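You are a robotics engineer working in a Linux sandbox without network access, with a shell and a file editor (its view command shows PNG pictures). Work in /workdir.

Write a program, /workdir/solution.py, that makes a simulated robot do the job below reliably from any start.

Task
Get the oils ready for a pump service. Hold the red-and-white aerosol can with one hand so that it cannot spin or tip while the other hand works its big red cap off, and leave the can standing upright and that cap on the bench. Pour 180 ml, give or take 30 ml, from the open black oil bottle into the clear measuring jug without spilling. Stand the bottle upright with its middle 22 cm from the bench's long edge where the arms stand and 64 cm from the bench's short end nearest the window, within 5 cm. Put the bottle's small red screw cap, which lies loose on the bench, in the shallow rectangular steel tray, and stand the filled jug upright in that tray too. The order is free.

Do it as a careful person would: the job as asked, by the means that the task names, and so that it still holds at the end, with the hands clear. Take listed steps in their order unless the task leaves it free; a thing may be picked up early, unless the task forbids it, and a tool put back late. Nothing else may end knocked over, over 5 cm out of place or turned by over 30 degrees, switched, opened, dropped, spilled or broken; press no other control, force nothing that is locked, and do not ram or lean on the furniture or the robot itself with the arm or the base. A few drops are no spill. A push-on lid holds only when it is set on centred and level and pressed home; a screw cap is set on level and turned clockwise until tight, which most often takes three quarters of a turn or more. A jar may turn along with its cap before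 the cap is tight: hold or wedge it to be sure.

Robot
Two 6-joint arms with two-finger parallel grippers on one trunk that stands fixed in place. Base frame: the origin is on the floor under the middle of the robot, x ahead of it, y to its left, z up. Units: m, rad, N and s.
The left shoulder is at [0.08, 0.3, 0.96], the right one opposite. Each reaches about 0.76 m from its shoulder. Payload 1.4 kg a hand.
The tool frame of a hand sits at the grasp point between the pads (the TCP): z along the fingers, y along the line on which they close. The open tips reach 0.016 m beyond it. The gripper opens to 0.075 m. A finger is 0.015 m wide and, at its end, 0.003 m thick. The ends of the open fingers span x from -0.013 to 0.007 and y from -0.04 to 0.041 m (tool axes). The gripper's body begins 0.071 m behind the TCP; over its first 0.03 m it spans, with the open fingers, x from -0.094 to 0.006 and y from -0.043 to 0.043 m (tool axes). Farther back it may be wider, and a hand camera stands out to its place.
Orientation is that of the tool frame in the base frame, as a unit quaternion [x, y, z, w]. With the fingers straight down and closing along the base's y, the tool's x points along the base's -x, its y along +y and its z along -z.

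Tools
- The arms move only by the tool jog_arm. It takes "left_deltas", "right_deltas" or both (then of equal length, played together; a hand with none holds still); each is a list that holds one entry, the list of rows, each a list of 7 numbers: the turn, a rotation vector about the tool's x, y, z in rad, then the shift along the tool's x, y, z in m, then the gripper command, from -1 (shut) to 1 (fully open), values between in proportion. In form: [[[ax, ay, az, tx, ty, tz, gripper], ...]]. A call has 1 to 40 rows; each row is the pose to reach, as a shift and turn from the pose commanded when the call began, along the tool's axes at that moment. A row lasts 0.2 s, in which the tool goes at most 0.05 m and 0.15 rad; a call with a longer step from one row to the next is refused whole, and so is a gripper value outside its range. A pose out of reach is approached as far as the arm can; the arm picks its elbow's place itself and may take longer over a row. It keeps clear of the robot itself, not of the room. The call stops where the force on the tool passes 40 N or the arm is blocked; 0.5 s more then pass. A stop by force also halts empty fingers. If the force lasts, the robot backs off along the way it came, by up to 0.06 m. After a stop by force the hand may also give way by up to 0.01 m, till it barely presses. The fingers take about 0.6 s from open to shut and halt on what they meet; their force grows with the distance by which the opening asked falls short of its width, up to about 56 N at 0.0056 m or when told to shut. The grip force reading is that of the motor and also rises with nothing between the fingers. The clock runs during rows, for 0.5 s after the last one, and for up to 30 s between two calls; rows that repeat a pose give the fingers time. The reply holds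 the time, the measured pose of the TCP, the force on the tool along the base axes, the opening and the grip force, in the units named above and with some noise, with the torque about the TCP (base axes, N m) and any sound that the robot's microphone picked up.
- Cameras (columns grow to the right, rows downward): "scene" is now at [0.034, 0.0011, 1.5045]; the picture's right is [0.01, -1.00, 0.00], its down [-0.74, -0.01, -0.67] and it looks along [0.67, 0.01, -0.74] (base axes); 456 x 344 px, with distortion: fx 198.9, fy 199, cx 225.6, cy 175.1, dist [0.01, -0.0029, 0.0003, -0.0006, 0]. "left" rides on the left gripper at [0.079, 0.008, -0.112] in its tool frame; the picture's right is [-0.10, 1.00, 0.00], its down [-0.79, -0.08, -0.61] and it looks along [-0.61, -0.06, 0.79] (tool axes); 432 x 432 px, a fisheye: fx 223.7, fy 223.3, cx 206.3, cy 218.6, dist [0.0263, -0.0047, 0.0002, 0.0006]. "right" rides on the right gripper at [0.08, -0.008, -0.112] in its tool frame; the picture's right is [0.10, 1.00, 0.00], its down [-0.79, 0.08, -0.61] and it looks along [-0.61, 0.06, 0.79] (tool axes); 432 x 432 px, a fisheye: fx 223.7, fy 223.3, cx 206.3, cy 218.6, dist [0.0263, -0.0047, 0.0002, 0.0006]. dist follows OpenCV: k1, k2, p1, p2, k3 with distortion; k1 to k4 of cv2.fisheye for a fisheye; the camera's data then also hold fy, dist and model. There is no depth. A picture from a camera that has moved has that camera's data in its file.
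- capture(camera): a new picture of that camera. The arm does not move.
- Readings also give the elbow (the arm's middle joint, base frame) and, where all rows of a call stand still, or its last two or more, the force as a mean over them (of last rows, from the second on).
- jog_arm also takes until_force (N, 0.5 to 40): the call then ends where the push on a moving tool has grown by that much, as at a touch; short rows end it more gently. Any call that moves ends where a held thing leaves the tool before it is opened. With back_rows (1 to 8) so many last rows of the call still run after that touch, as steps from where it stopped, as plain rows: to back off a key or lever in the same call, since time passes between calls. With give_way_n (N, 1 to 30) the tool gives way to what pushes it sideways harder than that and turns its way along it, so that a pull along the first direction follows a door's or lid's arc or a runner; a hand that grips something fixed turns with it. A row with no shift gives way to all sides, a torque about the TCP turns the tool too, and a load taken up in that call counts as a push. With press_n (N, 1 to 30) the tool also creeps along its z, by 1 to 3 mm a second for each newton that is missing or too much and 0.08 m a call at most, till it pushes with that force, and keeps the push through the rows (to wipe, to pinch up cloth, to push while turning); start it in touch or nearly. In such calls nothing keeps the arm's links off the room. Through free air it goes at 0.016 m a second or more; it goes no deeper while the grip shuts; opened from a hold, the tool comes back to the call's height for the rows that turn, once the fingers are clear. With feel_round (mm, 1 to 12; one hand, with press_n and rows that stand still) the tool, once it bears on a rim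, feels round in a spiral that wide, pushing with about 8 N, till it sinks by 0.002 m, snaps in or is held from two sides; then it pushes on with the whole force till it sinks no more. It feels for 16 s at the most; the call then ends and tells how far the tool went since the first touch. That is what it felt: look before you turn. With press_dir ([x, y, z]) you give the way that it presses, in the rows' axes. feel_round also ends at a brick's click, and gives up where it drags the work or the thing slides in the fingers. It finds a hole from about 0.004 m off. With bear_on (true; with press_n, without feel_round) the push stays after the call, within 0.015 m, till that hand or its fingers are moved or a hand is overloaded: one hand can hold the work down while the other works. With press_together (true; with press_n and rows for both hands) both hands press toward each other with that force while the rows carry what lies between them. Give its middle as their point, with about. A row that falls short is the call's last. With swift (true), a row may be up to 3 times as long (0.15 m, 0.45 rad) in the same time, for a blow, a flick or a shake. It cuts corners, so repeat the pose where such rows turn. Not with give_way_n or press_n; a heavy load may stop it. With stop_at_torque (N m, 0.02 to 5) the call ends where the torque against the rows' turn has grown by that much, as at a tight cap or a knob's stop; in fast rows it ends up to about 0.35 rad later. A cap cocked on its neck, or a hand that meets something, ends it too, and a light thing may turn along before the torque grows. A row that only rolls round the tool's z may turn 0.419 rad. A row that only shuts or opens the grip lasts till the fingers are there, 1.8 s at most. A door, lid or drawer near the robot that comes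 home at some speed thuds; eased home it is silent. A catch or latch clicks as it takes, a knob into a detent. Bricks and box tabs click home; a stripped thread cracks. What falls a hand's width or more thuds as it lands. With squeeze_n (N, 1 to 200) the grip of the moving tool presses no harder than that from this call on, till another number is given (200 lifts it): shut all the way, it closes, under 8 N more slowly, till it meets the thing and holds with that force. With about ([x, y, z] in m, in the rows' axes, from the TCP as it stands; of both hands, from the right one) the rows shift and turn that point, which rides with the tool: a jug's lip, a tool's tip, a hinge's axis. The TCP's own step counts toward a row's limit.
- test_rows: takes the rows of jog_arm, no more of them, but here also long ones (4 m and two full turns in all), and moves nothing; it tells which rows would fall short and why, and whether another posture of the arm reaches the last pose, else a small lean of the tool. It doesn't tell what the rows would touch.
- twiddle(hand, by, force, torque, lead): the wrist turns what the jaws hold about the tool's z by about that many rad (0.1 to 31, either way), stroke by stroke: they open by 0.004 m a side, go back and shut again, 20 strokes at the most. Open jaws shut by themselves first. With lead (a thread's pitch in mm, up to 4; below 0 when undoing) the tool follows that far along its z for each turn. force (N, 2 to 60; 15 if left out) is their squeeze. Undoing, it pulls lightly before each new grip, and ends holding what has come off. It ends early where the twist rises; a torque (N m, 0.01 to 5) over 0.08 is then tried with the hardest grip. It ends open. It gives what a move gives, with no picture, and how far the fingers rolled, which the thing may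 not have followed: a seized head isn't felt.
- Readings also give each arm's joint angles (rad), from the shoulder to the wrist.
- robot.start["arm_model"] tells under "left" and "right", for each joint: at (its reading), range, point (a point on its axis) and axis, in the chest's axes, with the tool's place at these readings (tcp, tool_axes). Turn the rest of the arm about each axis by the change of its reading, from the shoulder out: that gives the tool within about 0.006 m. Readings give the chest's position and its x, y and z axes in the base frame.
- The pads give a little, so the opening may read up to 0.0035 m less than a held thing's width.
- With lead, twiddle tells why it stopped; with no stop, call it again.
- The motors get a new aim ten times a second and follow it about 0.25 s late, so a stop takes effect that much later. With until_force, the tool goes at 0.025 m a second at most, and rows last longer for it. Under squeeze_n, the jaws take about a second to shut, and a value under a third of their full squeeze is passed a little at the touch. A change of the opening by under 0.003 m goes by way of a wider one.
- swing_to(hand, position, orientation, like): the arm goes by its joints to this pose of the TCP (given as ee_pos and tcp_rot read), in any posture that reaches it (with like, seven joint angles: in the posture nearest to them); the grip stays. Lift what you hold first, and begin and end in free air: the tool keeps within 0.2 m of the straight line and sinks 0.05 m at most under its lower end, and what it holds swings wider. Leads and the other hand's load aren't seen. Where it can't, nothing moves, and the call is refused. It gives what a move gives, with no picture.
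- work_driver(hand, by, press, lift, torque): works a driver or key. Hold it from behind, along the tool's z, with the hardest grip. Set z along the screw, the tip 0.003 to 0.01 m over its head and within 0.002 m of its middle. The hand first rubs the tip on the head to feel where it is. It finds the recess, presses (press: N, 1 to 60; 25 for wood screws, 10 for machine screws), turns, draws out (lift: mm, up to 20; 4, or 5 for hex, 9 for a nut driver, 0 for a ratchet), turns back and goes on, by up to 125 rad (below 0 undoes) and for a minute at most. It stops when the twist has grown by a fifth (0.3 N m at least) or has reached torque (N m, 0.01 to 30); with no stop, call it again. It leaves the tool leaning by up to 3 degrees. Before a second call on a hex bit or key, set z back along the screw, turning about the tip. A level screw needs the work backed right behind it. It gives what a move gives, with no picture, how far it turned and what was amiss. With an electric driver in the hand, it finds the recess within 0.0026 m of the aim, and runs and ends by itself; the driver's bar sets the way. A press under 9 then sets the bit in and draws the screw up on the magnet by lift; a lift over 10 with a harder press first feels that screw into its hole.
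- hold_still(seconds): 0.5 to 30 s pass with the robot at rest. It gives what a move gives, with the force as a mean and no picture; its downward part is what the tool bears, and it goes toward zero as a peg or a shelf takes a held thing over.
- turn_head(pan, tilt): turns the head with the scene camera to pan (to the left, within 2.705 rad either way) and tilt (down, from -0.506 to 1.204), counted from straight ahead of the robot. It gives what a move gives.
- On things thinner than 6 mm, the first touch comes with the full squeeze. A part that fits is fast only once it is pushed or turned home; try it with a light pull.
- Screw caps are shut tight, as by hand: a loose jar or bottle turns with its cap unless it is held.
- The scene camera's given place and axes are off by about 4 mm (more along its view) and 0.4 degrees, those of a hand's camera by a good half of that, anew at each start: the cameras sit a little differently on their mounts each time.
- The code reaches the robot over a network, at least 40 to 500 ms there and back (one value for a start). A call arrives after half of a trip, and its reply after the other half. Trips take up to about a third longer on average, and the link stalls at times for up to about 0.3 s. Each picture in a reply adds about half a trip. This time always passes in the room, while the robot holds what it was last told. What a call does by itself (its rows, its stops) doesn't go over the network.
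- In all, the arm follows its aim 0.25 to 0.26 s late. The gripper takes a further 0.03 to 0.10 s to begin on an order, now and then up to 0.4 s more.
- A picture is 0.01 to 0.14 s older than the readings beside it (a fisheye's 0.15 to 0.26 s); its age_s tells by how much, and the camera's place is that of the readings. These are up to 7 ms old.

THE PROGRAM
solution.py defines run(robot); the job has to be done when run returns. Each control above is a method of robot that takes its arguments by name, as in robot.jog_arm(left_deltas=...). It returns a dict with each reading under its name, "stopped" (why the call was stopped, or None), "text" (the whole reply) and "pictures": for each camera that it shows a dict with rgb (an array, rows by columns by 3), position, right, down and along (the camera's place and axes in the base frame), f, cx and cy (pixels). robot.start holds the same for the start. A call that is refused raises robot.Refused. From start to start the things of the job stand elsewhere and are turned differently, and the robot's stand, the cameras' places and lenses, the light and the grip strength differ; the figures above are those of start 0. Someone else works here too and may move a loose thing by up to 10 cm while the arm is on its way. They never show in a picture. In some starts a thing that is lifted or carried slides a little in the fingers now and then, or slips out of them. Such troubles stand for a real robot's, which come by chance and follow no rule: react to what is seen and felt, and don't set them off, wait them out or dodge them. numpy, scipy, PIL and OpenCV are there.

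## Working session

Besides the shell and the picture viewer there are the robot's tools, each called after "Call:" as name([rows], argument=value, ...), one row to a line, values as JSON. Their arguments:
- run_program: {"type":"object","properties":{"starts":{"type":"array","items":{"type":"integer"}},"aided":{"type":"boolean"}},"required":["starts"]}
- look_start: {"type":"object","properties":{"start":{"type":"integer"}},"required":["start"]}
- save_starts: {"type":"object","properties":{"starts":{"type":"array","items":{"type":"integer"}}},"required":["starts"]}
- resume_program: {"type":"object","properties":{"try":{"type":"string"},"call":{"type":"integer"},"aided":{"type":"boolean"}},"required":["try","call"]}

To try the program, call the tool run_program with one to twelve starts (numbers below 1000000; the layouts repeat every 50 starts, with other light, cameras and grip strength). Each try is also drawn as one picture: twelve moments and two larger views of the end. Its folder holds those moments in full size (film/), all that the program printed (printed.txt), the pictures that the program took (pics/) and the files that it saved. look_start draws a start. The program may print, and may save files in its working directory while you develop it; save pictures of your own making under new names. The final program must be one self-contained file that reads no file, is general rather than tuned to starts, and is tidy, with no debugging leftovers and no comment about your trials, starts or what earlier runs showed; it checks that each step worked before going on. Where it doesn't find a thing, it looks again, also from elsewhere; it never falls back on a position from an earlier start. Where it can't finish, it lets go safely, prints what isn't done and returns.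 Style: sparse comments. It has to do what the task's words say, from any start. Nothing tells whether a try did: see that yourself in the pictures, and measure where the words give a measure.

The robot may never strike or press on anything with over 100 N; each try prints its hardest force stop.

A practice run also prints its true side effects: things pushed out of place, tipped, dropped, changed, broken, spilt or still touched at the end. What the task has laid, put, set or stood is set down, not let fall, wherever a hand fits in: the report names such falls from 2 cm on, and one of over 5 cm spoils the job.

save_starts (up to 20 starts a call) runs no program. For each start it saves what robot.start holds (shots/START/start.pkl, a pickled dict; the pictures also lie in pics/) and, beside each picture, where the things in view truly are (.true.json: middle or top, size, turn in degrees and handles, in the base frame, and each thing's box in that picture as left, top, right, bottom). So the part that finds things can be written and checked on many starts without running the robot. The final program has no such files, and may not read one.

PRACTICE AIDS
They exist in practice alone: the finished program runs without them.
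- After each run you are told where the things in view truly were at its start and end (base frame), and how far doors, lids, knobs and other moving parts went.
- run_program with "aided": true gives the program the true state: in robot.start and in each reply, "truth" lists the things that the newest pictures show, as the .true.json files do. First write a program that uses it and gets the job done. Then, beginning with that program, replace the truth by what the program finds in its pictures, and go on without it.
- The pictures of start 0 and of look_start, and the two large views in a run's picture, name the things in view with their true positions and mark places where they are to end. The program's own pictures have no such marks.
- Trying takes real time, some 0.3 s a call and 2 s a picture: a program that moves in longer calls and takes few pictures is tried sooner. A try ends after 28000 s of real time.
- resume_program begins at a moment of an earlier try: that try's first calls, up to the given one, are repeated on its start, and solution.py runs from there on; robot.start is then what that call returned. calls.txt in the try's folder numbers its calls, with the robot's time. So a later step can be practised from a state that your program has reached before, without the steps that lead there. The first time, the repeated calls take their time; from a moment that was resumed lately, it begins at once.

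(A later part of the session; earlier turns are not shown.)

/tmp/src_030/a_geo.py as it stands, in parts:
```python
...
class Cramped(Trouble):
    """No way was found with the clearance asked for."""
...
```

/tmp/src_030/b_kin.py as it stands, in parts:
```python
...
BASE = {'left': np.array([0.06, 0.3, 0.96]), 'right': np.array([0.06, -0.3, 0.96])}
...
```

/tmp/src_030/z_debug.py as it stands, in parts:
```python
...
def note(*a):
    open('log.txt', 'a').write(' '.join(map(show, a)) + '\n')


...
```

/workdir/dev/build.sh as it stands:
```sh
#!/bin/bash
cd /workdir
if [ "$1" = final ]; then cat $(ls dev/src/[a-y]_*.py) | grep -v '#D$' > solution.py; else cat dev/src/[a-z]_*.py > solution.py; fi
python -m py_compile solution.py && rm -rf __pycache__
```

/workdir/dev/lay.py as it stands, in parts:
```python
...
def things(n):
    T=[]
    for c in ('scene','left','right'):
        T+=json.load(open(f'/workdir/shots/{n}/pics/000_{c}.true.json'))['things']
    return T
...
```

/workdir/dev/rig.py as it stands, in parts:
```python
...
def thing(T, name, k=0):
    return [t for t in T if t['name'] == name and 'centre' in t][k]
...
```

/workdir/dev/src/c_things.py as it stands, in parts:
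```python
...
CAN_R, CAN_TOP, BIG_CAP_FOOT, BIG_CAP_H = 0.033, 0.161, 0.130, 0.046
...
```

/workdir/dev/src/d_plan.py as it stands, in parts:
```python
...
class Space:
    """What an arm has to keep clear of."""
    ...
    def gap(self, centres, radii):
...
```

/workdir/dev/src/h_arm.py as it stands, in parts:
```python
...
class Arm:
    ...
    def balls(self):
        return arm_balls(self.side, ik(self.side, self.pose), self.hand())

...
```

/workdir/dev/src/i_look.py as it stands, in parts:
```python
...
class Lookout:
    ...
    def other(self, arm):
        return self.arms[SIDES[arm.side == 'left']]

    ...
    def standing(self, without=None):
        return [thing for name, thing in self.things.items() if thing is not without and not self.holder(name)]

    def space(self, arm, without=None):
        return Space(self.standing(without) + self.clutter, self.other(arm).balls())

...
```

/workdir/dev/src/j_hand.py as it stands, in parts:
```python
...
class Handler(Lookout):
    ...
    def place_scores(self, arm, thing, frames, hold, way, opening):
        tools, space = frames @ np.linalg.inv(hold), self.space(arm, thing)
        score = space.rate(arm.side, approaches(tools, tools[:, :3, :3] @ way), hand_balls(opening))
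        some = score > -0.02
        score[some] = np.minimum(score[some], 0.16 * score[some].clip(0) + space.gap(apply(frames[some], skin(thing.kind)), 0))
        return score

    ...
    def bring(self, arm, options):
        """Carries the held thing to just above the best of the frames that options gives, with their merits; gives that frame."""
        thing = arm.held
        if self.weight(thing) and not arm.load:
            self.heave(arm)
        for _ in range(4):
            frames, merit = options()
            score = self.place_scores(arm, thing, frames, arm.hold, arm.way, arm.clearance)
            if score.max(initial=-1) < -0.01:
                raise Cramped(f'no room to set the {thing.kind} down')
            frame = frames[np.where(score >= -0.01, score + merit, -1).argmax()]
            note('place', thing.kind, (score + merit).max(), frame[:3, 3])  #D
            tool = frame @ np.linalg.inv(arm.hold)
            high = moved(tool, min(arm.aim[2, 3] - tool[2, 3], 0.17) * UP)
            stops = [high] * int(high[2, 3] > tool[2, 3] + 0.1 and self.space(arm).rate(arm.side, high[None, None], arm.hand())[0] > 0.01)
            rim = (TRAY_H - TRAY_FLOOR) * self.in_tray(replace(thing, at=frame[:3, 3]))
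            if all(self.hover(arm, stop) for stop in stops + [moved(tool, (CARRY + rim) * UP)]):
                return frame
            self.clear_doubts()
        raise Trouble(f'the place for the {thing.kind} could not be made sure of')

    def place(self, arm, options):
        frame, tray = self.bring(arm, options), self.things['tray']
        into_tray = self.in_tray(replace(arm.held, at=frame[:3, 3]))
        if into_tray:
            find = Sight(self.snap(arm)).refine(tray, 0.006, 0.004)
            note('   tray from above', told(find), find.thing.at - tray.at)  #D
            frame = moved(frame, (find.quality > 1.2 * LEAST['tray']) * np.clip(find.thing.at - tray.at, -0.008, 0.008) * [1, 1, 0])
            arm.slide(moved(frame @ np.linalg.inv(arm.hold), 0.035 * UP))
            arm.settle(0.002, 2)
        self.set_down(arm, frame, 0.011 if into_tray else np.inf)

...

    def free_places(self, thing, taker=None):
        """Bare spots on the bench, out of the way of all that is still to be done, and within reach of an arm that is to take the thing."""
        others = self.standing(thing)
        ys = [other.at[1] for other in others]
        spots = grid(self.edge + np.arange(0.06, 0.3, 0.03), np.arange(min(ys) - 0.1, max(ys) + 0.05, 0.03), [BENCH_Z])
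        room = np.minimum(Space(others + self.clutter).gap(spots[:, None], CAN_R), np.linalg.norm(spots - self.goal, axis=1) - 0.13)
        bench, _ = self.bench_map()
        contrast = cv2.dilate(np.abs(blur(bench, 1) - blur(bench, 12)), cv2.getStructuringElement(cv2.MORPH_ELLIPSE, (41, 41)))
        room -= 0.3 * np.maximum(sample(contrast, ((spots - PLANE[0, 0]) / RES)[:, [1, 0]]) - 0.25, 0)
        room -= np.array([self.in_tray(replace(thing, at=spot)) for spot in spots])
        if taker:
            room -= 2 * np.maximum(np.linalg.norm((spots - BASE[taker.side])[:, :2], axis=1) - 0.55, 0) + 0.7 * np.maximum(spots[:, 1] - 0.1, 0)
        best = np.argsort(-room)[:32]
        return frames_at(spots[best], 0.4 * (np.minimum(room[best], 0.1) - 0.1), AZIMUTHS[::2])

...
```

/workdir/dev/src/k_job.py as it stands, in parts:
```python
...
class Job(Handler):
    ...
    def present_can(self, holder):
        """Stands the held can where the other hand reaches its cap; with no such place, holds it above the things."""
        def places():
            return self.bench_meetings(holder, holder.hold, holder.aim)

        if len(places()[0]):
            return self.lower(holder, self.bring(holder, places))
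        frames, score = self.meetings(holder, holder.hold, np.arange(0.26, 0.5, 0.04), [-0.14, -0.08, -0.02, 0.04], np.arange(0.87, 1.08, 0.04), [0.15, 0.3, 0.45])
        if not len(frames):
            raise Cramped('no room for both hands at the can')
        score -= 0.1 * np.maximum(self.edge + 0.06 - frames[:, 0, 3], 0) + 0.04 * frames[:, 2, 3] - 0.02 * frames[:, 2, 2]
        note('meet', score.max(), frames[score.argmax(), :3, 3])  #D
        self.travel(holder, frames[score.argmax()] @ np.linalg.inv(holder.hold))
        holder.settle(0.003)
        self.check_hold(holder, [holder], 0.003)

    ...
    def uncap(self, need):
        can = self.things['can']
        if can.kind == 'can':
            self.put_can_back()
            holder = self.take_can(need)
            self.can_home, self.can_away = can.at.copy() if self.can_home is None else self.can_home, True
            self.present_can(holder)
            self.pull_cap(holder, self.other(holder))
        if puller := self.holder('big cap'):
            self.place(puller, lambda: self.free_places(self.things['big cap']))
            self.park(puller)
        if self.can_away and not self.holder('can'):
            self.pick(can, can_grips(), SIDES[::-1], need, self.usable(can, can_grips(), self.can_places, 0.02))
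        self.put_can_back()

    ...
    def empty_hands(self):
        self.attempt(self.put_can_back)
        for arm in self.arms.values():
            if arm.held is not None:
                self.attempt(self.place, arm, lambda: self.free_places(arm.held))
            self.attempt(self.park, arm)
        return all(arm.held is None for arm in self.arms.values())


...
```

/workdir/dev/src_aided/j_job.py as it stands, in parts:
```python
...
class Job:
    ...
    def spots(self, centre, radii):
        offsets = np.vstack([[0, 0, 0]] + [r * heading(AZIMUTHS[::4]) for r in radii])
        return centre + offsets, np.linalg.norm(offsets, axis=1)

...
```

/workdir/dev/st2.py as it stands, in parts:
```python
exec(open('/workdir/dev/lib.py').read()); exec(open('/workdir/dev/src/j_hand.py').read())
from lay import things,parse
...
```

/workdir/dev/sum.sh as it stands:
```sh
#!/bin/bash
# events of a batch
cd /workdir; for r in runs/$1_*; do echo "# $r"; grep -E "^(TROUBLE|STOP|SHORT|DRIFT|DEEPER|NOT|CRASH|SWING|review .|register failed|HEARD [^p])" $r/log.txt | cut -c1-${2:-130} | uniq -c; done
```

```bash
cd /workdir && export OMP_NUM_THREADS=1 OPENBLAS_NUM_THREADS=1; cat > /tmp/e.py <<'E'
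import sys; sys.path.insert(0,'dev'); from sub import sub
sub('j_hand.py','''        """Carries the held thing to just above the best of the frames that options gives, with their merits; gives that frame."""
''','''        """Carries the held thing to just above the best of the frames that options gives with their merits, and gives that frame."""
''')
sub('j_hand.py','''            score = self.place_scores(arm, thing, frames, arm.hold, arm.way, arm.clearance)
            if score.max(initial=-1) < -0.01:
                raise Cramped(f'no room to set the {thing.kind} down')
            frame = frames[np.where(score >= -0.01, score + merit, -1).argmax()]
            note('place', thing.kind, (score + merit).max(), frame[:3, 3])  #D
''','''            if not len(frames):
                raise Cramped(f'no room to set the {thing.kind} down')
            frame = frames[merit.argmax()]
            note('place', thing.kind, merit.max(), frame[:3, 3])  #D
''')
sub('j_hand.py','''        frame, tray = self.bring(arm, options), self.things['tray']
''','''        def roomy():
            frames, merit = options()
            score = self.place_scores(arm, arm.held, frames, arm.hold, arm.way, arm.clearance)
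            return frames[score >= -0.01], (score + merit)[score >= -0.01]

        frame, tray = self.bring(arm, roomy), self.things['tray']
''')
E
python /tmp/e.py && dev/build.sh && (timeout 570 python dev/fake.py "[3,23]+list(range(10,20))+list(range(50,70))" a q > /tmp/a.txt 2>&1 & timeout 570 python dev/fake.py "list(range(30,40))+list(range(70,90))" b q > /tmp/b.txt 2>&1; wait); cat /tmp/a.txt /tmp/b.txt | cut -c1-400
```

```text
3 ok can21 tleN21 jug57 cUFbj 14s
23 ok can21 tleN21 jug57 cUFbj 13s
10 ok can21 tleN21 jug57 cUFbj 8s
11 ok+y jug57 can21 cUFbjU 12s
12 tleN21 jug57 can21 cUFbjUUUUU 14s 14s 439 gsma:40 gsma:40 gsma:40 psma:15 gcan:12 !no_room_to_pull_the_cap gbot:11 gbot:40 gbot:40 pbot:30 gbot:34 gbot:34 ppla:95 pbot:39 gjug:40 gjug:40 pjug:17 gcan:24 gcan:24 gcan:34 pcan:24 pbig:-1 !no_free_way_for_the_arm pbig:-1 !no_free_way_for_the_arm pbig:-1 !no_free_way_for_the_arm pbig:-1 !no_free_way_for_the_arm pbig:-1 !no_free_way_for_the_arm !no_r
13 ok+y tleN21 jug57 can21 cUFbjU 9s
14 ok can54 tleN21 jug57 cUFbj 10s
15 ok can21 tleN21 jug57 cUFbj 10s
16 ok+y jug57 can21 cUFbcjU 7s
17 ok can21 jug57 cUFbj 11s
18 ok can21 tleN33 jug57 cUFbj 8s
19 ok can21 jug57 cUFbj 11s
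50 ok+y(0.50) tleN21 jug59 can21 cUFbjU 20s
51 ok can21 tleN21 jug57 cUFbj 11s
52 ok can21 tleN21 jug57 cUFbj 8s
53 ok can21 tleN21 jug57 cUFbj 15s
54 ok+y can89 jug57 cUFbcj 14s
55 ok can21 tleN21 jug57 cUFbj 11s
56 ok can21 tleN22 jug57 cUFbj 11s
57 ok can21 tleN21 jug56 cUFbj 7s
58 ok can21 tleN21 jug57 cUFbj 5s
59 ok+y tleN21 jug57 can21 cUFbjU 22s
60 ok can21 tleN21 jug57 cUFbj 8s
61 ok+y(0.50) jug59 can21 cUFbjU 12s
62 ok+y tleN21 jug57 can21 cUFbjU 10s
63 ok+y tleN21 jug57 can21 cUFbjU 11s
64 ok can54 tleN21 jug57 cUFbj 12s
65 ok can21 tleN21 jug57 cUFbj 11s
66 ok+y jug57 can21 cUFbcjU 9s
67 ok can21 jug57 cUFbj 12s
68 ok can21 tleN33 jug57 cUFbj 11s
69 ok can21 jug57 cUFbj 14s
30 ok can21 jug69 cUFbj 6s
31 ok can21 tleN21 jug69 cUFbj 10s
32 ok can21 tleN22 jug57 cUFbj 11s
33 ok can21 tleN21 jug57 cUFbj 18s
34 ok+y+r can21 tleN21 jug57 cUFbcj 26s
35 ok can21 jug57 cUFbj 6s
36 ok+y(0.62) jug57 can21 cUFbjU 10s
37 ok+y jug57 can21 cUFbcjU 19s
38 ok+y jug56 can21 cUFbjU 13s
39 ok can21 jug57 cUFbj 6s
70 ok+y jug57 can21 cUFbcjU 11s
71 ok can21 tleN21 jug57 cUFbj 8s
72 ok can21 jug57 cUFbj 7s
73 ok can21 tleN21 jug57 cUFbj 13s
74 ok+y jug57 can21 cUFbcjU 9s
75 ok+y tleN21 jug57 can21 cUFbcjU 23s
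76 ok+y(0.62) jug109 can21 cUFbjU 9s
77 ok+y jug57 can21 cUFbcjU 13s
78 ok(0.62) can21 tleN21 jug71 cUFbj 9s
79 ok+y tleN21 jug57 can21 cUFbcjU 14s
80 ok can21 jug57 cUFbj 7s
81 ok can21 tleN21 jug57 cUFbj 11s
82 ok(0.50) can21 tleN22 jug59 cUFbj 12s
83 ok(0.62) can21 tleN21 jug59 cUFbj 16s
84 can21 tleN21 jug57 cUFbccj 27s 27s 532 gsma:12 !no_room_to_take_the_small gcan:15 gcan:15 gcan:15 pcan:3 pbig:37 pope:39 gbot:11 gbot:40 gbot:40 pbot:40 gbot:37 gbot:37 ppla:110 ppla:113 pbot:40 gsma:12 gsma:8 gjug:40 gjug:40 pjug:18 gsma:8 !no_room_to_take_the_small gsma:8 gsma:16 gsma:16 gsma:16 psma:22 gsma:33 gsma:33 psma:9 gjug:40 gjug:40 pjug:17
85 ok can21 jug57 cUFbj 8s
86 ok+y+j(0.50) jug57 can21 cUFbjU 14s
87 ok+y jug57 can21 cUFbcjU 14s
88 ok+y jug57 can21 cUFbjU 14s
89 ok can21 jug57 cUFbj 6s
```

```bash
cd /workdir && export OMP_NUM_THREADS=1 OPENBLAS_NUM_THREADS=1; cat > /tmp/e.py <<'E'
import sys; sys.path.insert(0,'dev'); from sub import sub
sub('j_hand.py','''    def free_places(self, thing, taker=None):
        """Bare spots on the bench, out of the way of all that is still to be done, and within reach of an arm that is to take the thing."""
        others = self.standing(thing)
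''','''    def free_places(self, thing, arm):
        """Bare spots on the bench within an arm's reach, out of the way of all that is still to be done."""
        others = self.standing(thing) + [self.things['can']]
''')
sub('j_hand.py','''        room = np.minimum(Space(others + self.clutter).gap(spots[:, None], CAN_R), np.linalg.norm(spots - self.goal, axis=1) - 0.13)
''','''        space = Space(others + self.clutter, self.other(arm).balls())
        room = np.minimum(space.gap(spots[:, None], CAN_R), np.linalg.norm(spots - self.goal, axis=1) - 0.13)
''')
sub('j_hand.py','''        if taker:
            room -= 2 * np.maximum(np.linalg.norm((spots - BASE[taker.side])[:, :2], axis=1) - 0.55, 0) + 0.7 * np.maximum(spots[:, 1] - 0.1, 0)
''','''        room -= 2 * np.maximum(np.linalg.norm((spots - BASE[arm.side])[:, :2], axis=1) - 0.55, 0)
        room -= 0.7 * np.maximum(spots[:, 1] - 0.1, 0) * (thing.kind != 'big cap')
''')
sub('k_job.py',"self.free_places(self.things['big cap'])","self.free_places(puller.held, puller)")
sub('k_job.py',"self.free_places(arm.held))","self.free_places(arm.held, arm))")
E
python /tmp/e.py && dev/build.sh && (timeout 570 python dev/fake.py "list(range(0,20))+list(range(50,70))" a q > /tmp/a.txt 2>&1 & timeout 570 python dev/fake.py "list(range(20,40))+list(range(70,90))" b q > /tmp/b.txt 2>&1; wait); cat /tmp/a.txt /tmp/b.txt | cut -c1-420 | awk '/ ok/{printf "%s %s; ",$1,$2; next} {print "\n" $0}'
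```

```text
0 ok+y; 1 ok; 2 ok; 3 ok; 4 ok+y+r; 5 ok; 6 ok; 7 ok; 8 ok; 9 ok+y; 10 ok; 11 ok+y; 12 ok+y; 13 ok+y; 14 ok; 15 ok; 16 ok+y; 17 ok; 18 ok; 19 ok; 50 ok+y(0.50); 51 ok; 52 ok; 53 ok; 54 ok+y; 55 ok; 56 ok; 57 ok; 58 ok; 59 ok+y; 60 ok; 61 ok+y(0.50); 62 ok+y; 63 ok+y; 64 ok; 65 ok; 66 ok+y; 67 ok; 68 ok; 69 ok; 20 ok+y; 21 ok; 22 ok; 23 ok; 24 ok+y+r; 25 ok+y; 26 ok+y; 27 ok+y; 28 ok; 29 ok+y+r; 30 ok; 31 ok; 32 ok; 33 ok; 34 ok+y+r; 35 ok; 36 ok+y(0.62); 37 ok+y; 38 ok+y; 39 ok; 70 ok+y; 71 ok; 72 ok; 73 ok; 74 ok+y; 75 ok+y; 76 ok+y(0.62); 77 ok+y; 78 ok(0.62); 79 ok+y; 80 ok; 81 ok; 82 ok(0.50); 83 ok(0.62); 84 ok+y+j; 85 ok; 86 ok+y+j(0.50); 87 ok+y; 88 ok+y; 89 ok; 
```

Call:
run_program(starts=[59,23,21,36,55,1,12,4], aided=true)

```text
start 59: the program ran to its end; ended at 715 s after 367 calls; force stops 0; side effects: none; picture: runs/031_start59/film.png
truly, at the start (base frame, m): penetrating oil can middle [0.531, -0.292, 0.861], turned 12.0 degrees; motor oil bottle middle [0.404, -0.081, 0.891], turned 0.0 degrees; measuring jug middle [0.58, 0.109, 0.852], turned 99.0 degrees; front strip of the bench top [0.465, -0.04, 0.78], turned -90.0 degrees; lid middle [0.45, 0.02, 0.791], turned -90.0 degrees; steel parts tray middle [0.498, 0.431, 0.791], turned -87.0 degrees; steel parts tray top [0.498, 0.431, 0.782], turned -87.0 degrees; lid middle [0.531, -0.292, 0.933], turned 12.0 degrees; 24 mm spanner middle [0.63, -0.372, 0.787], turned -88.0 degrees; short T-spanner middle [0.694, 0.51, 0.786], turned 18.0 degrees; loose clutch middle [0.796, 0.321, 0.785], turned -90.0 degrees; clutch rotor middle [0.575, 0.675, 0.84], turned to -0.0 degrees (shut 0.0, open 360.0); stripped engine middle [0.601, 0.697, 0.844], turned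 -90.0 degrees
truly, at the end (base frame, m): penetrating oil can middle [0.526, -0.29, 0.861], turned 12.0 degrees; motor oil bottle middle [0.546, -0.138, 0.891], turned 1.0 degrees; measuring jug middle [0.491, 0.452, 0.854], turned -123.0 degrees; front strip of the bench top [0.465, -0.04, 0.78], turned -90.0 degrees; lid middle [0.499, 0.367, 0.792], turned 75.0 degrees; steel parts tray middle [0.498, 0.431, 0.791], turned -87.0 degrees; steel parts tray top [0.498, 0.431, 0.782], turned -87.0 degrees; primer bulb middle [0.545, 0.738, 0.873], slid to -0.0 (shut 0.0, open 0.006)
truly, parts that move: clutch rotor turns from 0 (shut) to 360 (open) degrees: -0 at the start, -0 to -0 on the way, -0 at the end; primer bulb slides from 0 (shut) to 6 (open) mm: -0 at the start, -0 to -0 on the way, -0 at the end; clutch rotor turns from 0 (shut) to 360 (open) degrees: -0 at the start, -0 to -0 on the way, -0 at the end; choke lever turns from 0 (shut) to 60 (open) degrees: 0 at the start, 0 to 0 on the way, 0 at the end; clutch drum turns from 0 (shut) to 360 (open) degrees: 0 at the start, 0 to 0 on the way, 0 at the end; clutch rotor turns from 0 (shut) to 360 (open) degrees: 0 at the start, 0 to 0 on the way, 0 at the end
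The jug holds about 179 ml.

start 23: the program ran to its end; ended at 881 s after 460 calls; force stops 0; side effects: none; picture: runs/031_start23/film.png
truly, at the start (base frame, m): penetrating oil can middle [0.586, -0.247, 0.861], turned -87.0 degrees; motor oil bottle middle [0.391, -0.176, 0.891], turned -49.0 degrees; measuring jug middle [0.593, 0.066, 0.852], turned 11.0 degrees; front strip of the bench top [0.465, -0.14, 0.78], turned -90.0 degrees; lid middle [0.45, -0.08, 0.791], turned -90.0 degrees; steel parts tray middle [0.444, 0.273, 0.791], turned -33.0 degrees; steel parts tray top [0.444, 0.273, 0.782], turned -33.0 degrees; lid middle [0.586, -0.247, 0.933], turned -87.0 degrees; 24 mm spanner middle [0.63, -0.472, 0.787], turned -88.0 degrees; short T-spanner middle [0.694, 0.41, 0.786], turned 18.0 degrees; clutch rotor middle [0.575, 0.575, 0.84], turned to -0.0 degrees (shut 0.0, open 360.0); stripped engine middle [0.601, 0.597, 0.844], turned -90.0 degrees; primer bulb middle [0.545, 0.638, 0.873], slid to -0.0 (shut 0.0, open 0.006); choke lever middle [0.587, 0.671, 0.893], turned to 0.0 degrees (shut 0.0, open 60.0); loose clutch middle [0.796, 0.221, 0.785], turned -90.0 degrees
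truly, at the end (base frame, m): penetrating oil can middle [0.608, -0.264, 0.861], turned -88.0 degrees; motor oil bottle middle [0.536, -0.219, 0.891], turned 38.0 degrees; measuring jug middle [0.47, 0.265, 0.854], turned -21.0 degrees; front strip of the bench top [0.465, -0.14, 0.78], turned -90.0 degrees; lid middle [0.392, 0.31, 0.792], turned -34.0 degrees; steel parts tray middle [0.444, 0.273, 0.791], turned -33.0 degrees; steel parts tray top [0.444, 0.273, 0.782], turned -33.0 degrees; primer bulb middle [0.545, 0.638, 0.873], slid to -0.0 (shut 0.0, open 0.006)
truly, parts that move: clutch rotor turns from 0 (shut) to 360 (open) degrees: -0 at the start, -0 to -0 on the way, -0 at the end; primer bulb slides from 0 (shut) to 6 (open) mm: -0 at the start, -0 to -0 on the way, -0 at the end; choke lever turns from 0 (shut) to 60 (open) degrees: 0 at the start, 0 to 0 on the way, 0 at the end; clutch drum turns from 0 (shut) to 360 (open) degrees: 0 at the start, 0 to 0 on the way, 0 at the end; clutch rotor turns from 0 (shut) to 360 (open) degrees: -0 at the start, -0 to -0 on the way, -0 at the end; clutch rotor turns from 0 (shut) to 360 (open) degrees: 0 at the start, 0 to 0 on the way, 0 at the end
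The jug holds about 180 ml.

start 21: the program ran to its end; ended at 762 s after 421 calls; force stops 0; side effects: none; picture: runs/031_start21/film.png
truly, at the start (base frame, m): penetrating oil can middle [0.413, -0.131, 0.861], turned -147.0 degrees; motor oil bottle middle [0.588, -0.103, 0.891], turned 94.0 degrees; measuring jug middle [0.488, 0.075, 0.852], turned -175.0 degrees; front strip of the bench top [0.415, -0.09, 0.78], turned -90.0 degrees; lid middle [0.4, -0.03, 0.791], turned -90.0 degrees; steel parts tray middle [0.405, 0.269, 0.791], turned -31.0 degrees; steel parts tray top [0.405, 0.269, 0.782], turned -31.0 degrees; lid middle [0.413, -0.131, 0.933], turned -147.0 degrees; 24 mm spanner middle [0.58, -0.422, 0.787], turned -88.0 degrees; short T-spanner middle [0.644, 0.46, 0.786], turned 18.0 degrees; clutch rotor middle [0.525, 0.625, 0.84], turned to -0.0 degrees (shut 0.0, open 360.0); loose clutch middle [0.746, 0.271, 0.785], turned -90.0 degrees; stripped engine middle [0.551, 0.647, 0.844], turned -90.0 degrees; clutch drum middle [0.793, 0.414, 0.825], turned to 0.0 degrees (shut 0.0, open 360.0); long T-spanner middle [0.802, -0.064, 0.796], turned 16.0 degrees; 10 mm spanner middle [0.829, 0.283, 0.783], turned -92.0 degrees
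truly, at the end (base frame, m): penetrating oil can middle [0.397, -0.143, 0.861], turned -146.0 degrees; motor oil bottle middle [0.516, -0.189, 0.891], turned 54.0 degrees; measuring jug middle [0.397, 0.264, 0.854], turned -178.0 degrees; front strip of the bench top [0.415, -0.09, 0.78], turned -90.0 degrees; lid middle [0.351, 0.303, 0.792], turned -90.0 degrees; steel parts tray middle [0.405, 0.269, 0.791], turned -31.0 degrees; steel parts tray top [0.405, 0.269, 0.782], turned -31.0 degrees; primer bulb middle [0.495, 0.688, 0.873], slid to -0.0 (shut 0.0, open 0.006); choke lever middle [0.537, 0.721, 0.893], turned to 0.0 degrees (shut 0.0, open 60.0); clutch rotor middle [0.525, 0.625, 0.84], turned to -0.0 degrees (shut 0.0, open 360.0); stripped engine middle [0.551, 0.647, 0.844], turned -90.0 degrees
truly, parts that move: clutch rotor turns from 0 (shut) to 360 (open) degrees: -0 at the start, -0 to -0 on the way, -0 at the end; clutch drum turns from 0 (shut) to 360 (open) degrees: 0 at the start, 0 to 0 on the way, 0 at the end; primer bulb slides from 0 (shut) to 6 (open) mm: -0 at the start, -0 to -0 on the way, -0 at the end; choke lever turns from 0 (shut) to 60 (open) degrees: 0 at the start, 0 to 0 on the way, 0 at the end; clutch rotor turns from 0 (shut) to 360 (open) degrees: -0 at the start, -0 to -0 on the way, -0 at the end; clutch rotor turns from 0 (shut) to 360 (open) degrees: 0 at the start, 0 to 0 on the way, 0 at the end
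The jug holds about 175 ml.

start 36: the program ran to its end; ended at 911 s after 569 calls; force stops 0; side effects: none; picture: runs/031_start36/film.png
truly, at the start (base frame, m): penetrating oil can middle [0.525, -0.289, 0.861], turned 76.0 degrees; motor oil bottle middle [0.589, -0.121, 0.891], turned 179.0 degrees; measuring jug middle [0.661, 0.078, 0.852], turned -89.0 degrees; front strip of the bench top [0.565, -0.09, 0.78], turned -90.0 degrees; lid middle [0.55, -0.03, 0.791], turned -90.0 degrees; steel parts tray middle [0.53, 0.349, 0.791], turned -56.0 degrees; steel parts tray top [0.53, 0.349, 0.782], turned -56.0 degrees; lid middle [0.525, -0.289, 0.933], turned 76.0 degrees; clutch rotor middle [0.675, 0.625, 0.84], turned to -0.0 degrees (shut 0.0, open 360.0); short T-spanner middle [0.794, 0.46, 0.786], turned 18.0 degrees
truly, at the end (base frame, m): penetrating oil can middle [0.52, -0.372, 0.861], turned 95.0 degrees; motor oil bottle middle [0.659, -0.171, 0.891], turned 151.0 degrees; measuring jug middle [0.556, 0.314, 0.854], turned -65.0 degrees; front strip of the bench top [0.565, -0.09, 0.78], turned -90.0 degrees; lid middle [0.491, 0.405, 0.792], turned -71.0 degrees; steel parts tray middle [0.517, 0.356, 0.791], turned -60.0 degrees; steel parts tray top [0.517, 0.356, 0.782], turned -60.0 degrees
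truly, parts that move: clutch rotor turns from 0 (shut) to 360 (open) degrees: -0 at the start, -0 to -0 on the way, -0 at the end; primer bulb slides from 0 (shut) to 6 (open) mm: -0 at the start, -0 to -0 on the way, -0 at the end; choke lever turns from 0 (shut) to 60 (open) degrees: 0 at the start, 0 to 0 on the way, 0 at the end; clutch drum turns from 0 (shut) to 360 (open) degrees: 0 at the start, 0 to 0 on the way, 0 at the end
Not done: taking the cap off the can.
The jug holds about 175 ml.

start 55: the program ran to its end; ended at 662 s after 414 calls; force stops 0; side effects: none; picture: runs/031_start55/film.png
truly, at the start (base frame, m): penetrating oil can middle [0.491, -0.299, 0.861], turned -8.0 degrees; motor oil bottle middle [0.593, -0.132, 0.891], turned 49.0 degrees; measuring jug middle [0.499, 0.086, 0.852], turned -12.0 degrees; front strip of the bench top [0.465, -0.09, 0.78], turned -90.0 degrees; lid middle [0.45, -0.03, 0.791], turned -90.0 degrees; steel parts tray middle [0.446, 0.297, 0.791], turned -167.0 degrees; steel parts tray top [0.446, 0.297, 0.782], turned -167.0 degrees; lid middle [0.491, -0.299, 0.933], turned -8.0 degrees; short T-spanner middle [0.694, 0.46, 0.786], turned 18.0 degrees; 24 mm spanner middle [0.63, -0.422, 0.787], turned -88.0 degrees; clutch rotor middle [0.575, 0.625, 0.84], turned to -0.0 degrees (shut 0.0, open 360.0); stripped engine middle [0.601, 0.647, 0.844], turned -90.0 degrees; loose clutch middle [0.796, 0.271, 0.785], turned -90.0 degrees; primer bulb middle [0.545, 0.688, 0.873], slid to -0.0 (shut 0.0, open 0.006)
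truly, at the end (base frame, m): penetrating oil can middle [0.484, -0.297, 0.861], turned -8.0 degrees; motor oil bottle middle [0.553, -0.186, 0.891], turned -22.0 degrees; measuring jug middle [0.482, 0.313, 0.854], turned 25.0 degrees; front strip of the bench top [0.465, -0.09, 0.78], turned -90.0 degrees; lid middle [0.383, 0.282, 0.792], turned -113.0 degrees; steel parts tray middle [0.446, 0.297, 0.791], turned -167.0 degrees; steel parts tray top [0.446, 0.297, 0.782], turned -167.0 degrees; primer bulb middle [0.545, 0.688, 0.873], slid to -0.0 (shut 0.0, open 0.006)
truly, parts that move: clutch rotor turns from 0 (shut) to 360 (open) degrees: -0 at the start, -0 to -0 on the way, -0 at the end; primer bulb slides from 0 (shut) to 6 (open) mm: -0 at the start, -0 to -0 on the way, -0 at the end; clutch drum turns from 0 (shut) to 360 (open) degrees: 0 at the start, 0 to 0 on the way, 0 at the end; choke lever turns from 0 (shut) to 60 (open) degrees: 0 at the start, 0 to 0 on the way, 0 at the end; clutch rotor turns from 0 (shut) to 360 (open) degrees: -0 at the start, -0 to -0 on the way, -0 at the end; clutch rotor turns from 0 (shut) to 360 (open) degrees: 0 at the start, 0 to 0 on the way, 0 at the end
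The jug holds about 179 ml.

start 1: the program ran to its end; ended at 735 s after 414 calls; force stops 0; side effects: none; picture: runs/031_start1/film.png
truly, at the start (base frame, m): penetrating oil can middle [0.42, -0.121, 0.861], turned 93.0 degrees; motor oil bottle middle [0.639, -0.086, 0.891], turned -80.0 degrees; measuring jug middle [0.465, 0.159, 0.852], turned 0.0 degrees; front strip of the bench top [0.465, -0.04, 0.78], turned -90.0 degrees; lid middle [0.45, 0.02, 0.791], turned -90.0 degrees; steel parts tray middle [0.479, 0.344, 0.791], turned 69.0 degrees; steel parts tray top [0.479, 0.344, 0.782], turned 69.0 degrees; lid middle [0.42, -0.121, 0.933], turned 93.0 degrees; 24 mm spanner middle [0.63, -0.372, 0.787], turned -88.0 degrees; short T-spanner middle [0.694, 0.51, 0.786], turned 18.0 degrees; loose clutch middle [0.796, 0.321, 0.785], turned -90.0 degrees; clutch rotor middle [0.575, 0.675, 0.84], turned to -0.0 degrees (shut 0.0, open 360.0); stripped engine middle [0.601, 0.697, 0.844], turned -90.0 degrees
truly, at the end (base frame, m): penetrating oil can middle [0.419, -0.126, 0.861], turned 92.0 degrees; motor oil bottle middle [0.555, -0.132, 0.891], turned -112.0 degrees; measuring jug middle [0.503, 0.373, 0.854], turned 6.0 degrees; front strip of the bench top [0.465, -0.04, 0.78], turned -90.0 degrees; lid middle [0.479, 0.287, 0.792], turned -172.0 degrees; steel parts tray middle [0.479, 0.344, 0.791], turned 69.0 degrees; steel parts tray top [0.479, 0.344, 0.782], turned 69.0 degrees; primer bulb middle [0.545, 0.738, 0.873], slid to -0.0 (shut 0.0, open 0.006)
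truly, parts that move: clutch rotor turns from 0 (shut) to 360 (open) degrees: -0 at the start, -0 to -0 on the way, -0 at the end; primer bulb slides from 0 (shut) to 6 (open) mm: -0 at the start, -0 to -0 on the way, -0 at the end; clutch drum turns from 0 (shut) to 360 (open) degrees: 0 at the start, 0 to 0 on the way, 0 at the end; clutch rotor turns from 0 (shut) to 360 (open) degrees: -0 at the start, -0 to -0 on the way, -0 at the end; choke lever turns from 0 (shut) to 60 (open) degrees: 0 at the start, 0 to 0 on the way, 0 at the end; clutch rotor turns from 0 (shut) to 360 (open) degrees: 0 at the start, 0 to 0 on the way, 0 at the end
The jug holds about 188 ml.

start 12: the program ran to its end; ended at 686 s after 388 calls; force stops 0; side effects: none; picture: runs/031_start12/film.png
truly, at the start (base frame, m): penetrating oil can middle [0.326, -0.291, 0.861], turned 2.0 degrees; motor oil bottle middle [0.431, -0.288, 0.891], turned -84.0 degrees; measuring jug middle [0.4, 0.075, 0.852], turned -169.0 degrees; front strip of the bench top [0.415, -0.14, 0.78], turned -90.0 degrees; lid middle [0.4, -0.08, 0.791], turned -90.0 degrees; steel parts tray middle [0.402, 0.306, 0.791], turned -60.0 degrees; steel parts tray top [0.402, 0.306, 0.782], turned -60.0 degrees; lid middle [0.326, -0.291, 0.933], turned 2.0 degrees; 24 mm spanner middle [0.58, -0.472, 0.787], turned -88.0 degrees; short T-spanner middle [0.644, 0.41, 0.786], turned 18.0 degrees; clutch rotor middle [0.525, 0.575, 0.84], turned to -0.0 degrees (shut 0.0, open 360.0); stripped engine middle [0.551, 0.597, 0.844], turned -90.0 degrees; primer bulb middle [0.495, 0.638, 0.873], slid to -0.0 (shut 0.0, open 0.006); loose clutch middle [0.746, 0.221, 0.785], turned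 -90.0 degrees; choke lever middle [0.537, 0.671, 0.893], turned to 0.0 degrees (shut 0.0, open 60.0); clutch drum middle [0.793, 0.364, 0.825], turned to 0.0 degrees (shut 0.0, open 360.0)
truly, at the end (base frame, m): penetrating oil can middle [0.31, -0.263, 0.861], turned 2.0 degrees; motor oil bottle middle [0.505, -0.229, 0.891], turned -127.0 degrees; measuring jug middle [0.407, 0.272, 0.854], turned -141.0 degrees; front strip of the bench top [0.415, -0.14, 0.78], turned -90.0 degrees; lid middle [0.37, 0.357, 0.792], turned -144.0 degrees; steel parts tray middle [0.402, 0.306, 0.791], turned -60.0 degrees; steel parts tray top [0.402, 0.306, 0.782], turned -60.0 degrees; primer bulb middle [0.495, 0.638, 0.873], slid to -0.0 (shut 0.0, open 0.006); choke lever middle [0.537, 0.671, 0.893], turned to 0.0 degrees (shut 0.0, open 60.0); clutch rotor middle [0.525, 0.575, 0.84], turned to -0.0 degrees (shut 0.0, open 360.0); stripped engine middle [0.551, 0.597, 0.844], turned -90.0 degrees
truly, parts that move: clutch rotor turns from 0 (shut) to 360 (open) degrees: -0 at the start, -0 to -0 on the way, -0 at the end; primer bulb slides from 0 (shut) to 6 (open) mm: -0 at the start, -0 to -0 on the way, -0 at the end; choke lever turns from 0 (shut) to 60 (open) degrees: 0 at the start, 0 to 0 on the way, 0 at the end; clutch drum turns from 0 (shut) to 360 (open) degrees: 0 at the start, 0 to 0 on the way, 0 at the end; clutch rotor turns from 0 (shut) to 360 (open) degrees: -0 at the start, -0 to -0 on the way, -0 at the end; clutch rotor turns from 0 (shut) to 360 (open) degrees: 0 at the start, 0 to 0 on the way, 0 at the end
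The jug holds about 179 ml.

start 4: the program ran to its end; ended at 2680 s after 1146 calls; force stops 0; side effects: spilled 165 ml or g; something was spilt; picture: runs/031_start4/film.png
truly, at the start (base frame, m): penetrating oil can middle [0.583, -0.255, 0.861], turned 109.0 degrees; motor oil bottle middle [0.599, -0.114, 0.891], turned 0.0 degrees; measuring jug middle [0.504, 0.027, 0.852], turned 5.0 degrees; front strip of the bench top [0.515, -0.14, 0.78], turned -90.0 degrees; lid middle [0.5, -0.08, 0.791], turned -90.0 degrees; steel parts tray middle [0.474, 0.222, 0.791], turned -170.0 degrees; steel parts tray top [0.474, 0.222, 0.782], turned -170.0 degrees; lid middle [0.583, -0.255, 0.933], turned 109.0 degrees; 24 mm spanner middle [0.68, -0.472, 0.787], turned -88.0 degrees; clutch rotor middle [0.625, 0.575, 0.84], turned to -0.0 degrees (shut 0.0, open 360.0); short T-spanner middle [0.744, 0.41, 0.786], turned 18.0 degrees; primer bulb middle [0.595, 0.638, 0.873], slid to -0.0 (shut 0.0, open 0.006); stripped engine middle [0.651, 0.597, 0.844], turned -90.0 degrees; choke lever middle [0.637, 0.671, 0.893], turned to 0.0 degrees (shut 0.0, open 60.0)
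truly, at the end (base frame, m): penetrating oil can middle [0.558, -0.27, 0.861], turned 109.0 degrees; motor oil bottle middle [0.456, -0.372, 0.891], turned -2.0 degrees; measuring jug middle [0.483, 0.073, 0.852], turned 3.0 degrees; front strip of the bench top [0.515, -0.14, 0.78], turned -90.0 degrees; lid middle [0.413, 0.212, 0.792], turned -97.0 degrees; steel parts tray middle [0.474, 0.222, 0.791], turned -170.0 degrees; steel parts tray top [0.474, 0.222, 0.782], turned -170.0 degrees
truly, parts that move: clutch rotor turns from 0 (shut) to 360 (open) degrees: -0 at the start, -0 to -0 on the way, -0 at the end; primer bulb slides from 0 (shut) to 6 (open) mm: -0 at the start, -0 to -0 on the way, -0 at the end; choke lever turns from 0 (shut) to 60 (open) degrees: 0 at the start, 0 to 0 on the way, 0 at the end; clutch drum turns from 0 (shut) to 360 (open) degrees: 0 at the start, 0 to 0 on the way, 0 at the end; clutch rotor turns from 0 (shut) to 360 (open) degrees: -0 at the start, -0 to -0 on the way, -0 at the end; clutch rotor turns from 0 (shut) to 360 (open) degrees: 0 at the start, 0 to 0 on the way, 0 at the end
Not done: pouring the oil.
Not done: standing the bottle in its place.
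Not done: standing the jug in the tray.
The jug holds about 0 ml.
```

```bash
cd /workdir; dev/sum.sh 031 150 | head -90
```

```text
# runs/031_start1
      2 review jug:missing
      7 DEEPER
# runs/031_start12
      1 register failed
      1 review jug:missing
      1 register failed
      1 review jug:missing
      1 review jug:moved
      1 review jug:missing
# runs/031_start21
      2 review jug:missing
      8 DEEPER
# runs/031_start23
      4 review jug:missing
      1 TROUBLE the bottle has slid in the fingers (attempt fill_jug pour check_hold)
     13 DEEPER
# runs/031_start36
      1 register failed
      1 TROUBLE no room to pull the cap on the bench yet (attempt uncap take_can)
      1 DRIFT [-10.9 -1.0 -15.9 -7.6 69.0 -6.7]
      1 DRIFT [13.4 -0.2 22.2 -1.0 -98.4 3.4]
      8 review bottle:moved
      1 TROUBLE the place for the open can could not be made sure of (attempt uncap put_can_back place bring)
      8 review bottle:moved
      1 TROUBLE the place for the open can could not be made sure of (attempt uncap put_can_back place bring)
      8 review bottle:moved
      1 TROUBLE the place for the open can could not be made sure of (attempt uncap put_can_back place bring)
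      8 review bottle:moved
      1 TROUBLE the place for the open can could not be made sure of (attempt uncap put_can_back place bring)
      8 review bottle:moved
      1 TROUBLE the place for the open can could not be made sure of (attempt uncap put_can_back place bring)
      8 review bottle:moved
      1 TROUBLE the place for the open can could not be made sure of (attempt put_can_back place bring)
# runs/031_start4
      1 TROUBLE no room to take the small cap yet (attempt stow_cap)
      1 review small cap:missing
      1 NOT FOUND small cap
      1 review small cap:missing
      1 TROUBLE too little oil came out (attempt fill_jug)
      1 DRIFT [-1.1 -2.8 -26.2 -22.5 89.3 -18.6]
      1 DRIFT [0.8 -2.6 -25.4 -23.0 81.3 -15.4]
      2 review jug:missing
      1 register failed
      1 review jug:moved
      1 review jug:missing
      1 register failed
      1 review jug:missing
      1 register failed
      4 review jug:missing
      1 register failed
      1 review small cap:missing jug:missing
      1 NOT FOUND jug
      1 TROUBLE the jug was not found (attempt fill_jug pour line_up clear_doubts)
      1 review jug:missing big cap:missing
      4 review jug:missing
      1 register failed
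      1 review jug:missing
      1 register failed
      2 review jug:missing
      1 register failed
      2 review jug:missing
      1 register failed
      1 review jug:moved
      1 review jug:missing
      1 NOT FOUND jug
      1 TROUBLE the jug was not found (attempt fill_jug pour line_up clear_doubts)
      1 review jug:missing
      1 DRIFT [0.7 -5.3 -26.3 -26.6 90.3 -26.8]
      1 DRIFT [0.1 -1.8 -25.2 -33.7 84.2 -19.7]
      1 TROUBLE too little oil came out (attempt fill_jug)
      2 review jug:missing
      1 register failed
      2 review jug:missing
      1 register failed
      2 review jug:missing
      1 register failed
      2 review jug:missing
      2 register failed
      1 TROUBLE too little oil came out (attempt fill_jug)
      2 review jug:missing
      1 register failed
      2 review jug:missing
      1 register failed
      2 review jug:missing
      1 register failed
      2 review jug:missing
      2 register failed
      1 review small cap:missing jug:missing
      1 TROUBLE the jug is not where it was seen (attempt fill_jug pour line_up)
```

```bash
cd /workdir && awk '/== fill_jug/{c++} c==1{print}' runs/031_start4/log.txt | grep -v '   ~' | cut -c1-150 | head -120
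```

```text
== fill_jug
overlook 0 0.32 0.8
view 38 right seen.review
   match 0.4879
register [1.1 -2.4 -0.3 -0.1 -0.2 0.1]
   open can 0.43/1.00<2 2 0> shift [3.2 0.8 0.0] trust 0.5
   bottle 0.45/0.92<6 1 1 -1d> shift [3.3 2.4 0.0] trust 0.5
   small cap 0.60/0.86<4 2 0> shift [-1.9 1.2 0.0] trust 1
   tray 0.66/0.80<4 -1 0 -0d> shift [-4.9 -2.6 0.0] trust 0.5
   jug 0.42/0.90<-1 3 1 2d> shift [-6.7 2.8 0.0] trust 0.5
   far 0.24/1.00<0 1 0>
   big cap 0.24/1.00<0 1 0> shift [-8.0 6.0 0.0] trust 0.5
review
grip bottle 0.01508 (right 0)
grip bottle 0.01508 (right 0)
overlook -0.0009965 0.27 0.65
view 39 right pick.review
   match 0.4547
register [-0.7 1.2 -0.2 0.0 -0.0 0.3]
   open can 0.40/1.00<5 -0 0> shift [4.0 -2.0 0.0] trust 0.5
   bottle 0.42/1.00<5 -1 1 -1d> shift [0.9 -1.0 0.0] trust 1
   small cap 0.61/0.60<6 -0 0> shift [2.2 -2.5 0.0] trust 0.5
   jug 0.50/0.56<2 -3 1 -5d> shift [-0.8 -3.6 0.0] trust 0.5
   big cap 0.38/1.00<6 -1 0> shift [-2.6 3.5 0.0] trust 0.5
view 40 scene pick.review
   tray 0.41/1.00<4 1 0 1d> shift [-2.9 0.2 0.0] trust 0
review
grip bottle 0.01292 (right 0)
view 41 right reach.confirm
   bottle 0.47/0.95<1 1 0 0d> shift [-4.3 2.1 -0.4] trust 1
view 42 right reach.confirm
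   bottle 0.40/1.00<2 -1 -0 1d> shift [1.3 -2.2 -0.5] trust 1
closed bottle 0.0571
view 43 right lift.reseat (bottle [-2.8 2.9 -1.2] tilt 2)
spot bottle [-0.7 2.3 -1.1 0.0 -0.1] 0.21/0.44 [200.9 203.9 180.3 164.3 177.1]
pour plan 0.1114 (1.178 1) [386.6 87.4 889.0] -0.5236
overlook -0.5236 0.27 0.8
view 44 left line_up.review (bottle [-0.6 3.1 1.4] tilt 1)
   match 0.5073
register [0.7 3.4 -0.6 0.5 0.0 -0.1]
   far 0.30/1.00<5 -3 0>
   small cap 0.30/1.00<5 -3 0> shift [0.2 -4.2 0.0] trust 0.5
   jug 0.54/1.00<1 -2 1 2d> shift [-2.0 -0.6 0.0] trust 1
   big cap 0.57/1.00<4 -3 0> shift [-3.5 0.8 0.0] trust 0.5
view 45 scene line_up.review (bottle [-0.0 2.9 1.3] tilt 1)
   far 0.28/1.00<4 4 0>
   open can 0.28/1.00<4 4 0> shift [1.1 3.2 0.0] trust 0
   far 0.38/0.72<3 -3 0 0d>
   tray 0.38/0.72<3 -3 0 0d> shift [-3.3 -3.9 0.0] trust 0
review
view 46 scene check_hold.reseat (bottle [0.4 2.0 0.4] tilt 1)
view 47 left check_hold.reseat (bottle [0.4 2.0 0.4] tilt 1)
spot bottle [3.9 1.2 2.5 -0.0 -0.1] 0.45/0.78 0.18/0.34 [623.0 622.6 614.6 209.1 554.6]
view 48 scene check_hold.reseat (bottle [0.2 -4.0 0.3] tilt 54)
view 49 left check_hold.reseat (bottle [0.2 -4.0 0.3] tilt 54)
spot bottle [-4.3 -1.1 4.1 -0.1 0.2] 0.19/0.53 0.15/0.43 [331.2 320.9 316.4 192.9 210.0]
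view 50 scene check_hold.reseat (bottle [2.8 1.6 -2.4] tilt 71)
view 51 left check_hold.reseat (bottle [2.8 1.6 -2.4] tilt 71)
spot bottle [1.7 0.9 -0.9 -0.0 0.1] 0.26/0.64 0.03/0.22 [294.5 292.9 293.0 293.3 15.7 15.2]
view 52 scene fill_jug.pour (bottle [2.6 0.5 0.7] tilt 75)
   far 0.21/0.95<-30 -146 1 2d>
   jug 0.21/0.59<38 -50 1 2d> shift [11.9 -4.2 0.0] trust 0
view 53 left fill.gauge (bottle [2.6 0.5 0.7] tilt 75)
gauge 0.25 11 0.7918 2.5761106
pour 374 76 0
view 54 left fill.gauge (bottle [2.1 1.0 0.3] tilt 77)
gauge 5.5 11.75 0.5416 3.7739248
pour 377 78 0
view 55 left fill.gauge (bottle [1.9 0.8 2.7] tilt 80)
gauge -5 -2 0.6941 1.0053816
pour 378.6 80 0
view 56 left fill.gauge (bottle [2.5 1.0 0.1] tilt 82)
gauge -6 4.5 0.8891 1.1076381
pour 380.1 82 0
view 57 left fill.gauge (bottle [1.7 1.0 1.3] tilt 84)
gauge 6.25 11.75 0.6027 3.719384
pour 381.6 84 0
view 58 left fill.gauge (bottle [1.5 1.1 1.4] tilt 86)
gauge 6.5 16.25 1.104 3.4369025
pour 383.2 86 0
view 59 left fill.gauge (bottle [2.4 1.3 1.5] tilt 87)
gauge -5.75 -2.25 0.6674 2.115262
pour 384.7 87 0
view 60 left fill.gauge (bottle [2.4 1.3 1.5] tilt 88)
gauge 0.25 11 0.6985 3.8510845
pour 386.3 88 0
view 61 left fill.gauge (bottle [2.5 1.2 1.2] tilt 89)
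gauge -5 4.75 0.7364 0.7936835
pour 387.8 89 0
view 62 left fill.gauge (bottle [2.4 1.4 1.3] tilt 90)
gauge 6.25 17 0.4573 3.4013288
pour 389.4 90 0
view 63 left fill.gauge (bottle [2.0 1.2 1.5] tilt 91)
gauge 7.75 16.75 0.313 2.3204596
pour 391 91 0
view 64 left fill.gauge (bottle [2.2 1.2 0.7] tilt 92)
gauge 2.5 13.25 0.689 2.4152582
pour 392.5 92 0
view 65 left fill.gauge (bottle [2.1 1.4 1.6] tilt 94)
gauge 5.5 9.5 7.683 4.1813407
pour 394.1 93 0
view 66 left fill.gauge (bottle [2.2 1.5 1.6] tilt 95)
gauge -6 -2 23.54 10.011696
pour 395.7 94 0
view 67 left fill.gauge (bottle [1.7 1.1 1.2] tilt 96)
gauge 7 12.25 4.104 16.666702
pour 397.2 95 0
view 68 left fill.gauge (bottle [1.7 0.9 3.2] tilt 98)
gauge -16 -5.25 -0.4219 7.789877
pour 398.7 96 0
view 69 left fill.gauge (bottle [1.3 1.5 3.4] tilt 100)
gauge 5.5 14.25 2.488 10.396399
pour 400.3 97 0
view 70 left fill.gauge (bottle [2.0 0.5 2.6] tilt 102)
gauge 7.75 18.5 0.3983 1.2713207
pour 401.9 98 0
view 71 left fill.gauge (bottle [1.8 0.1 3.1] tilt 103)
gauge -6 1 0.589 20.638025
pour 403.5 99 0
view 72 left fill.gauge (bottle [1.6 -0.0 2.9] tilt 105)
```

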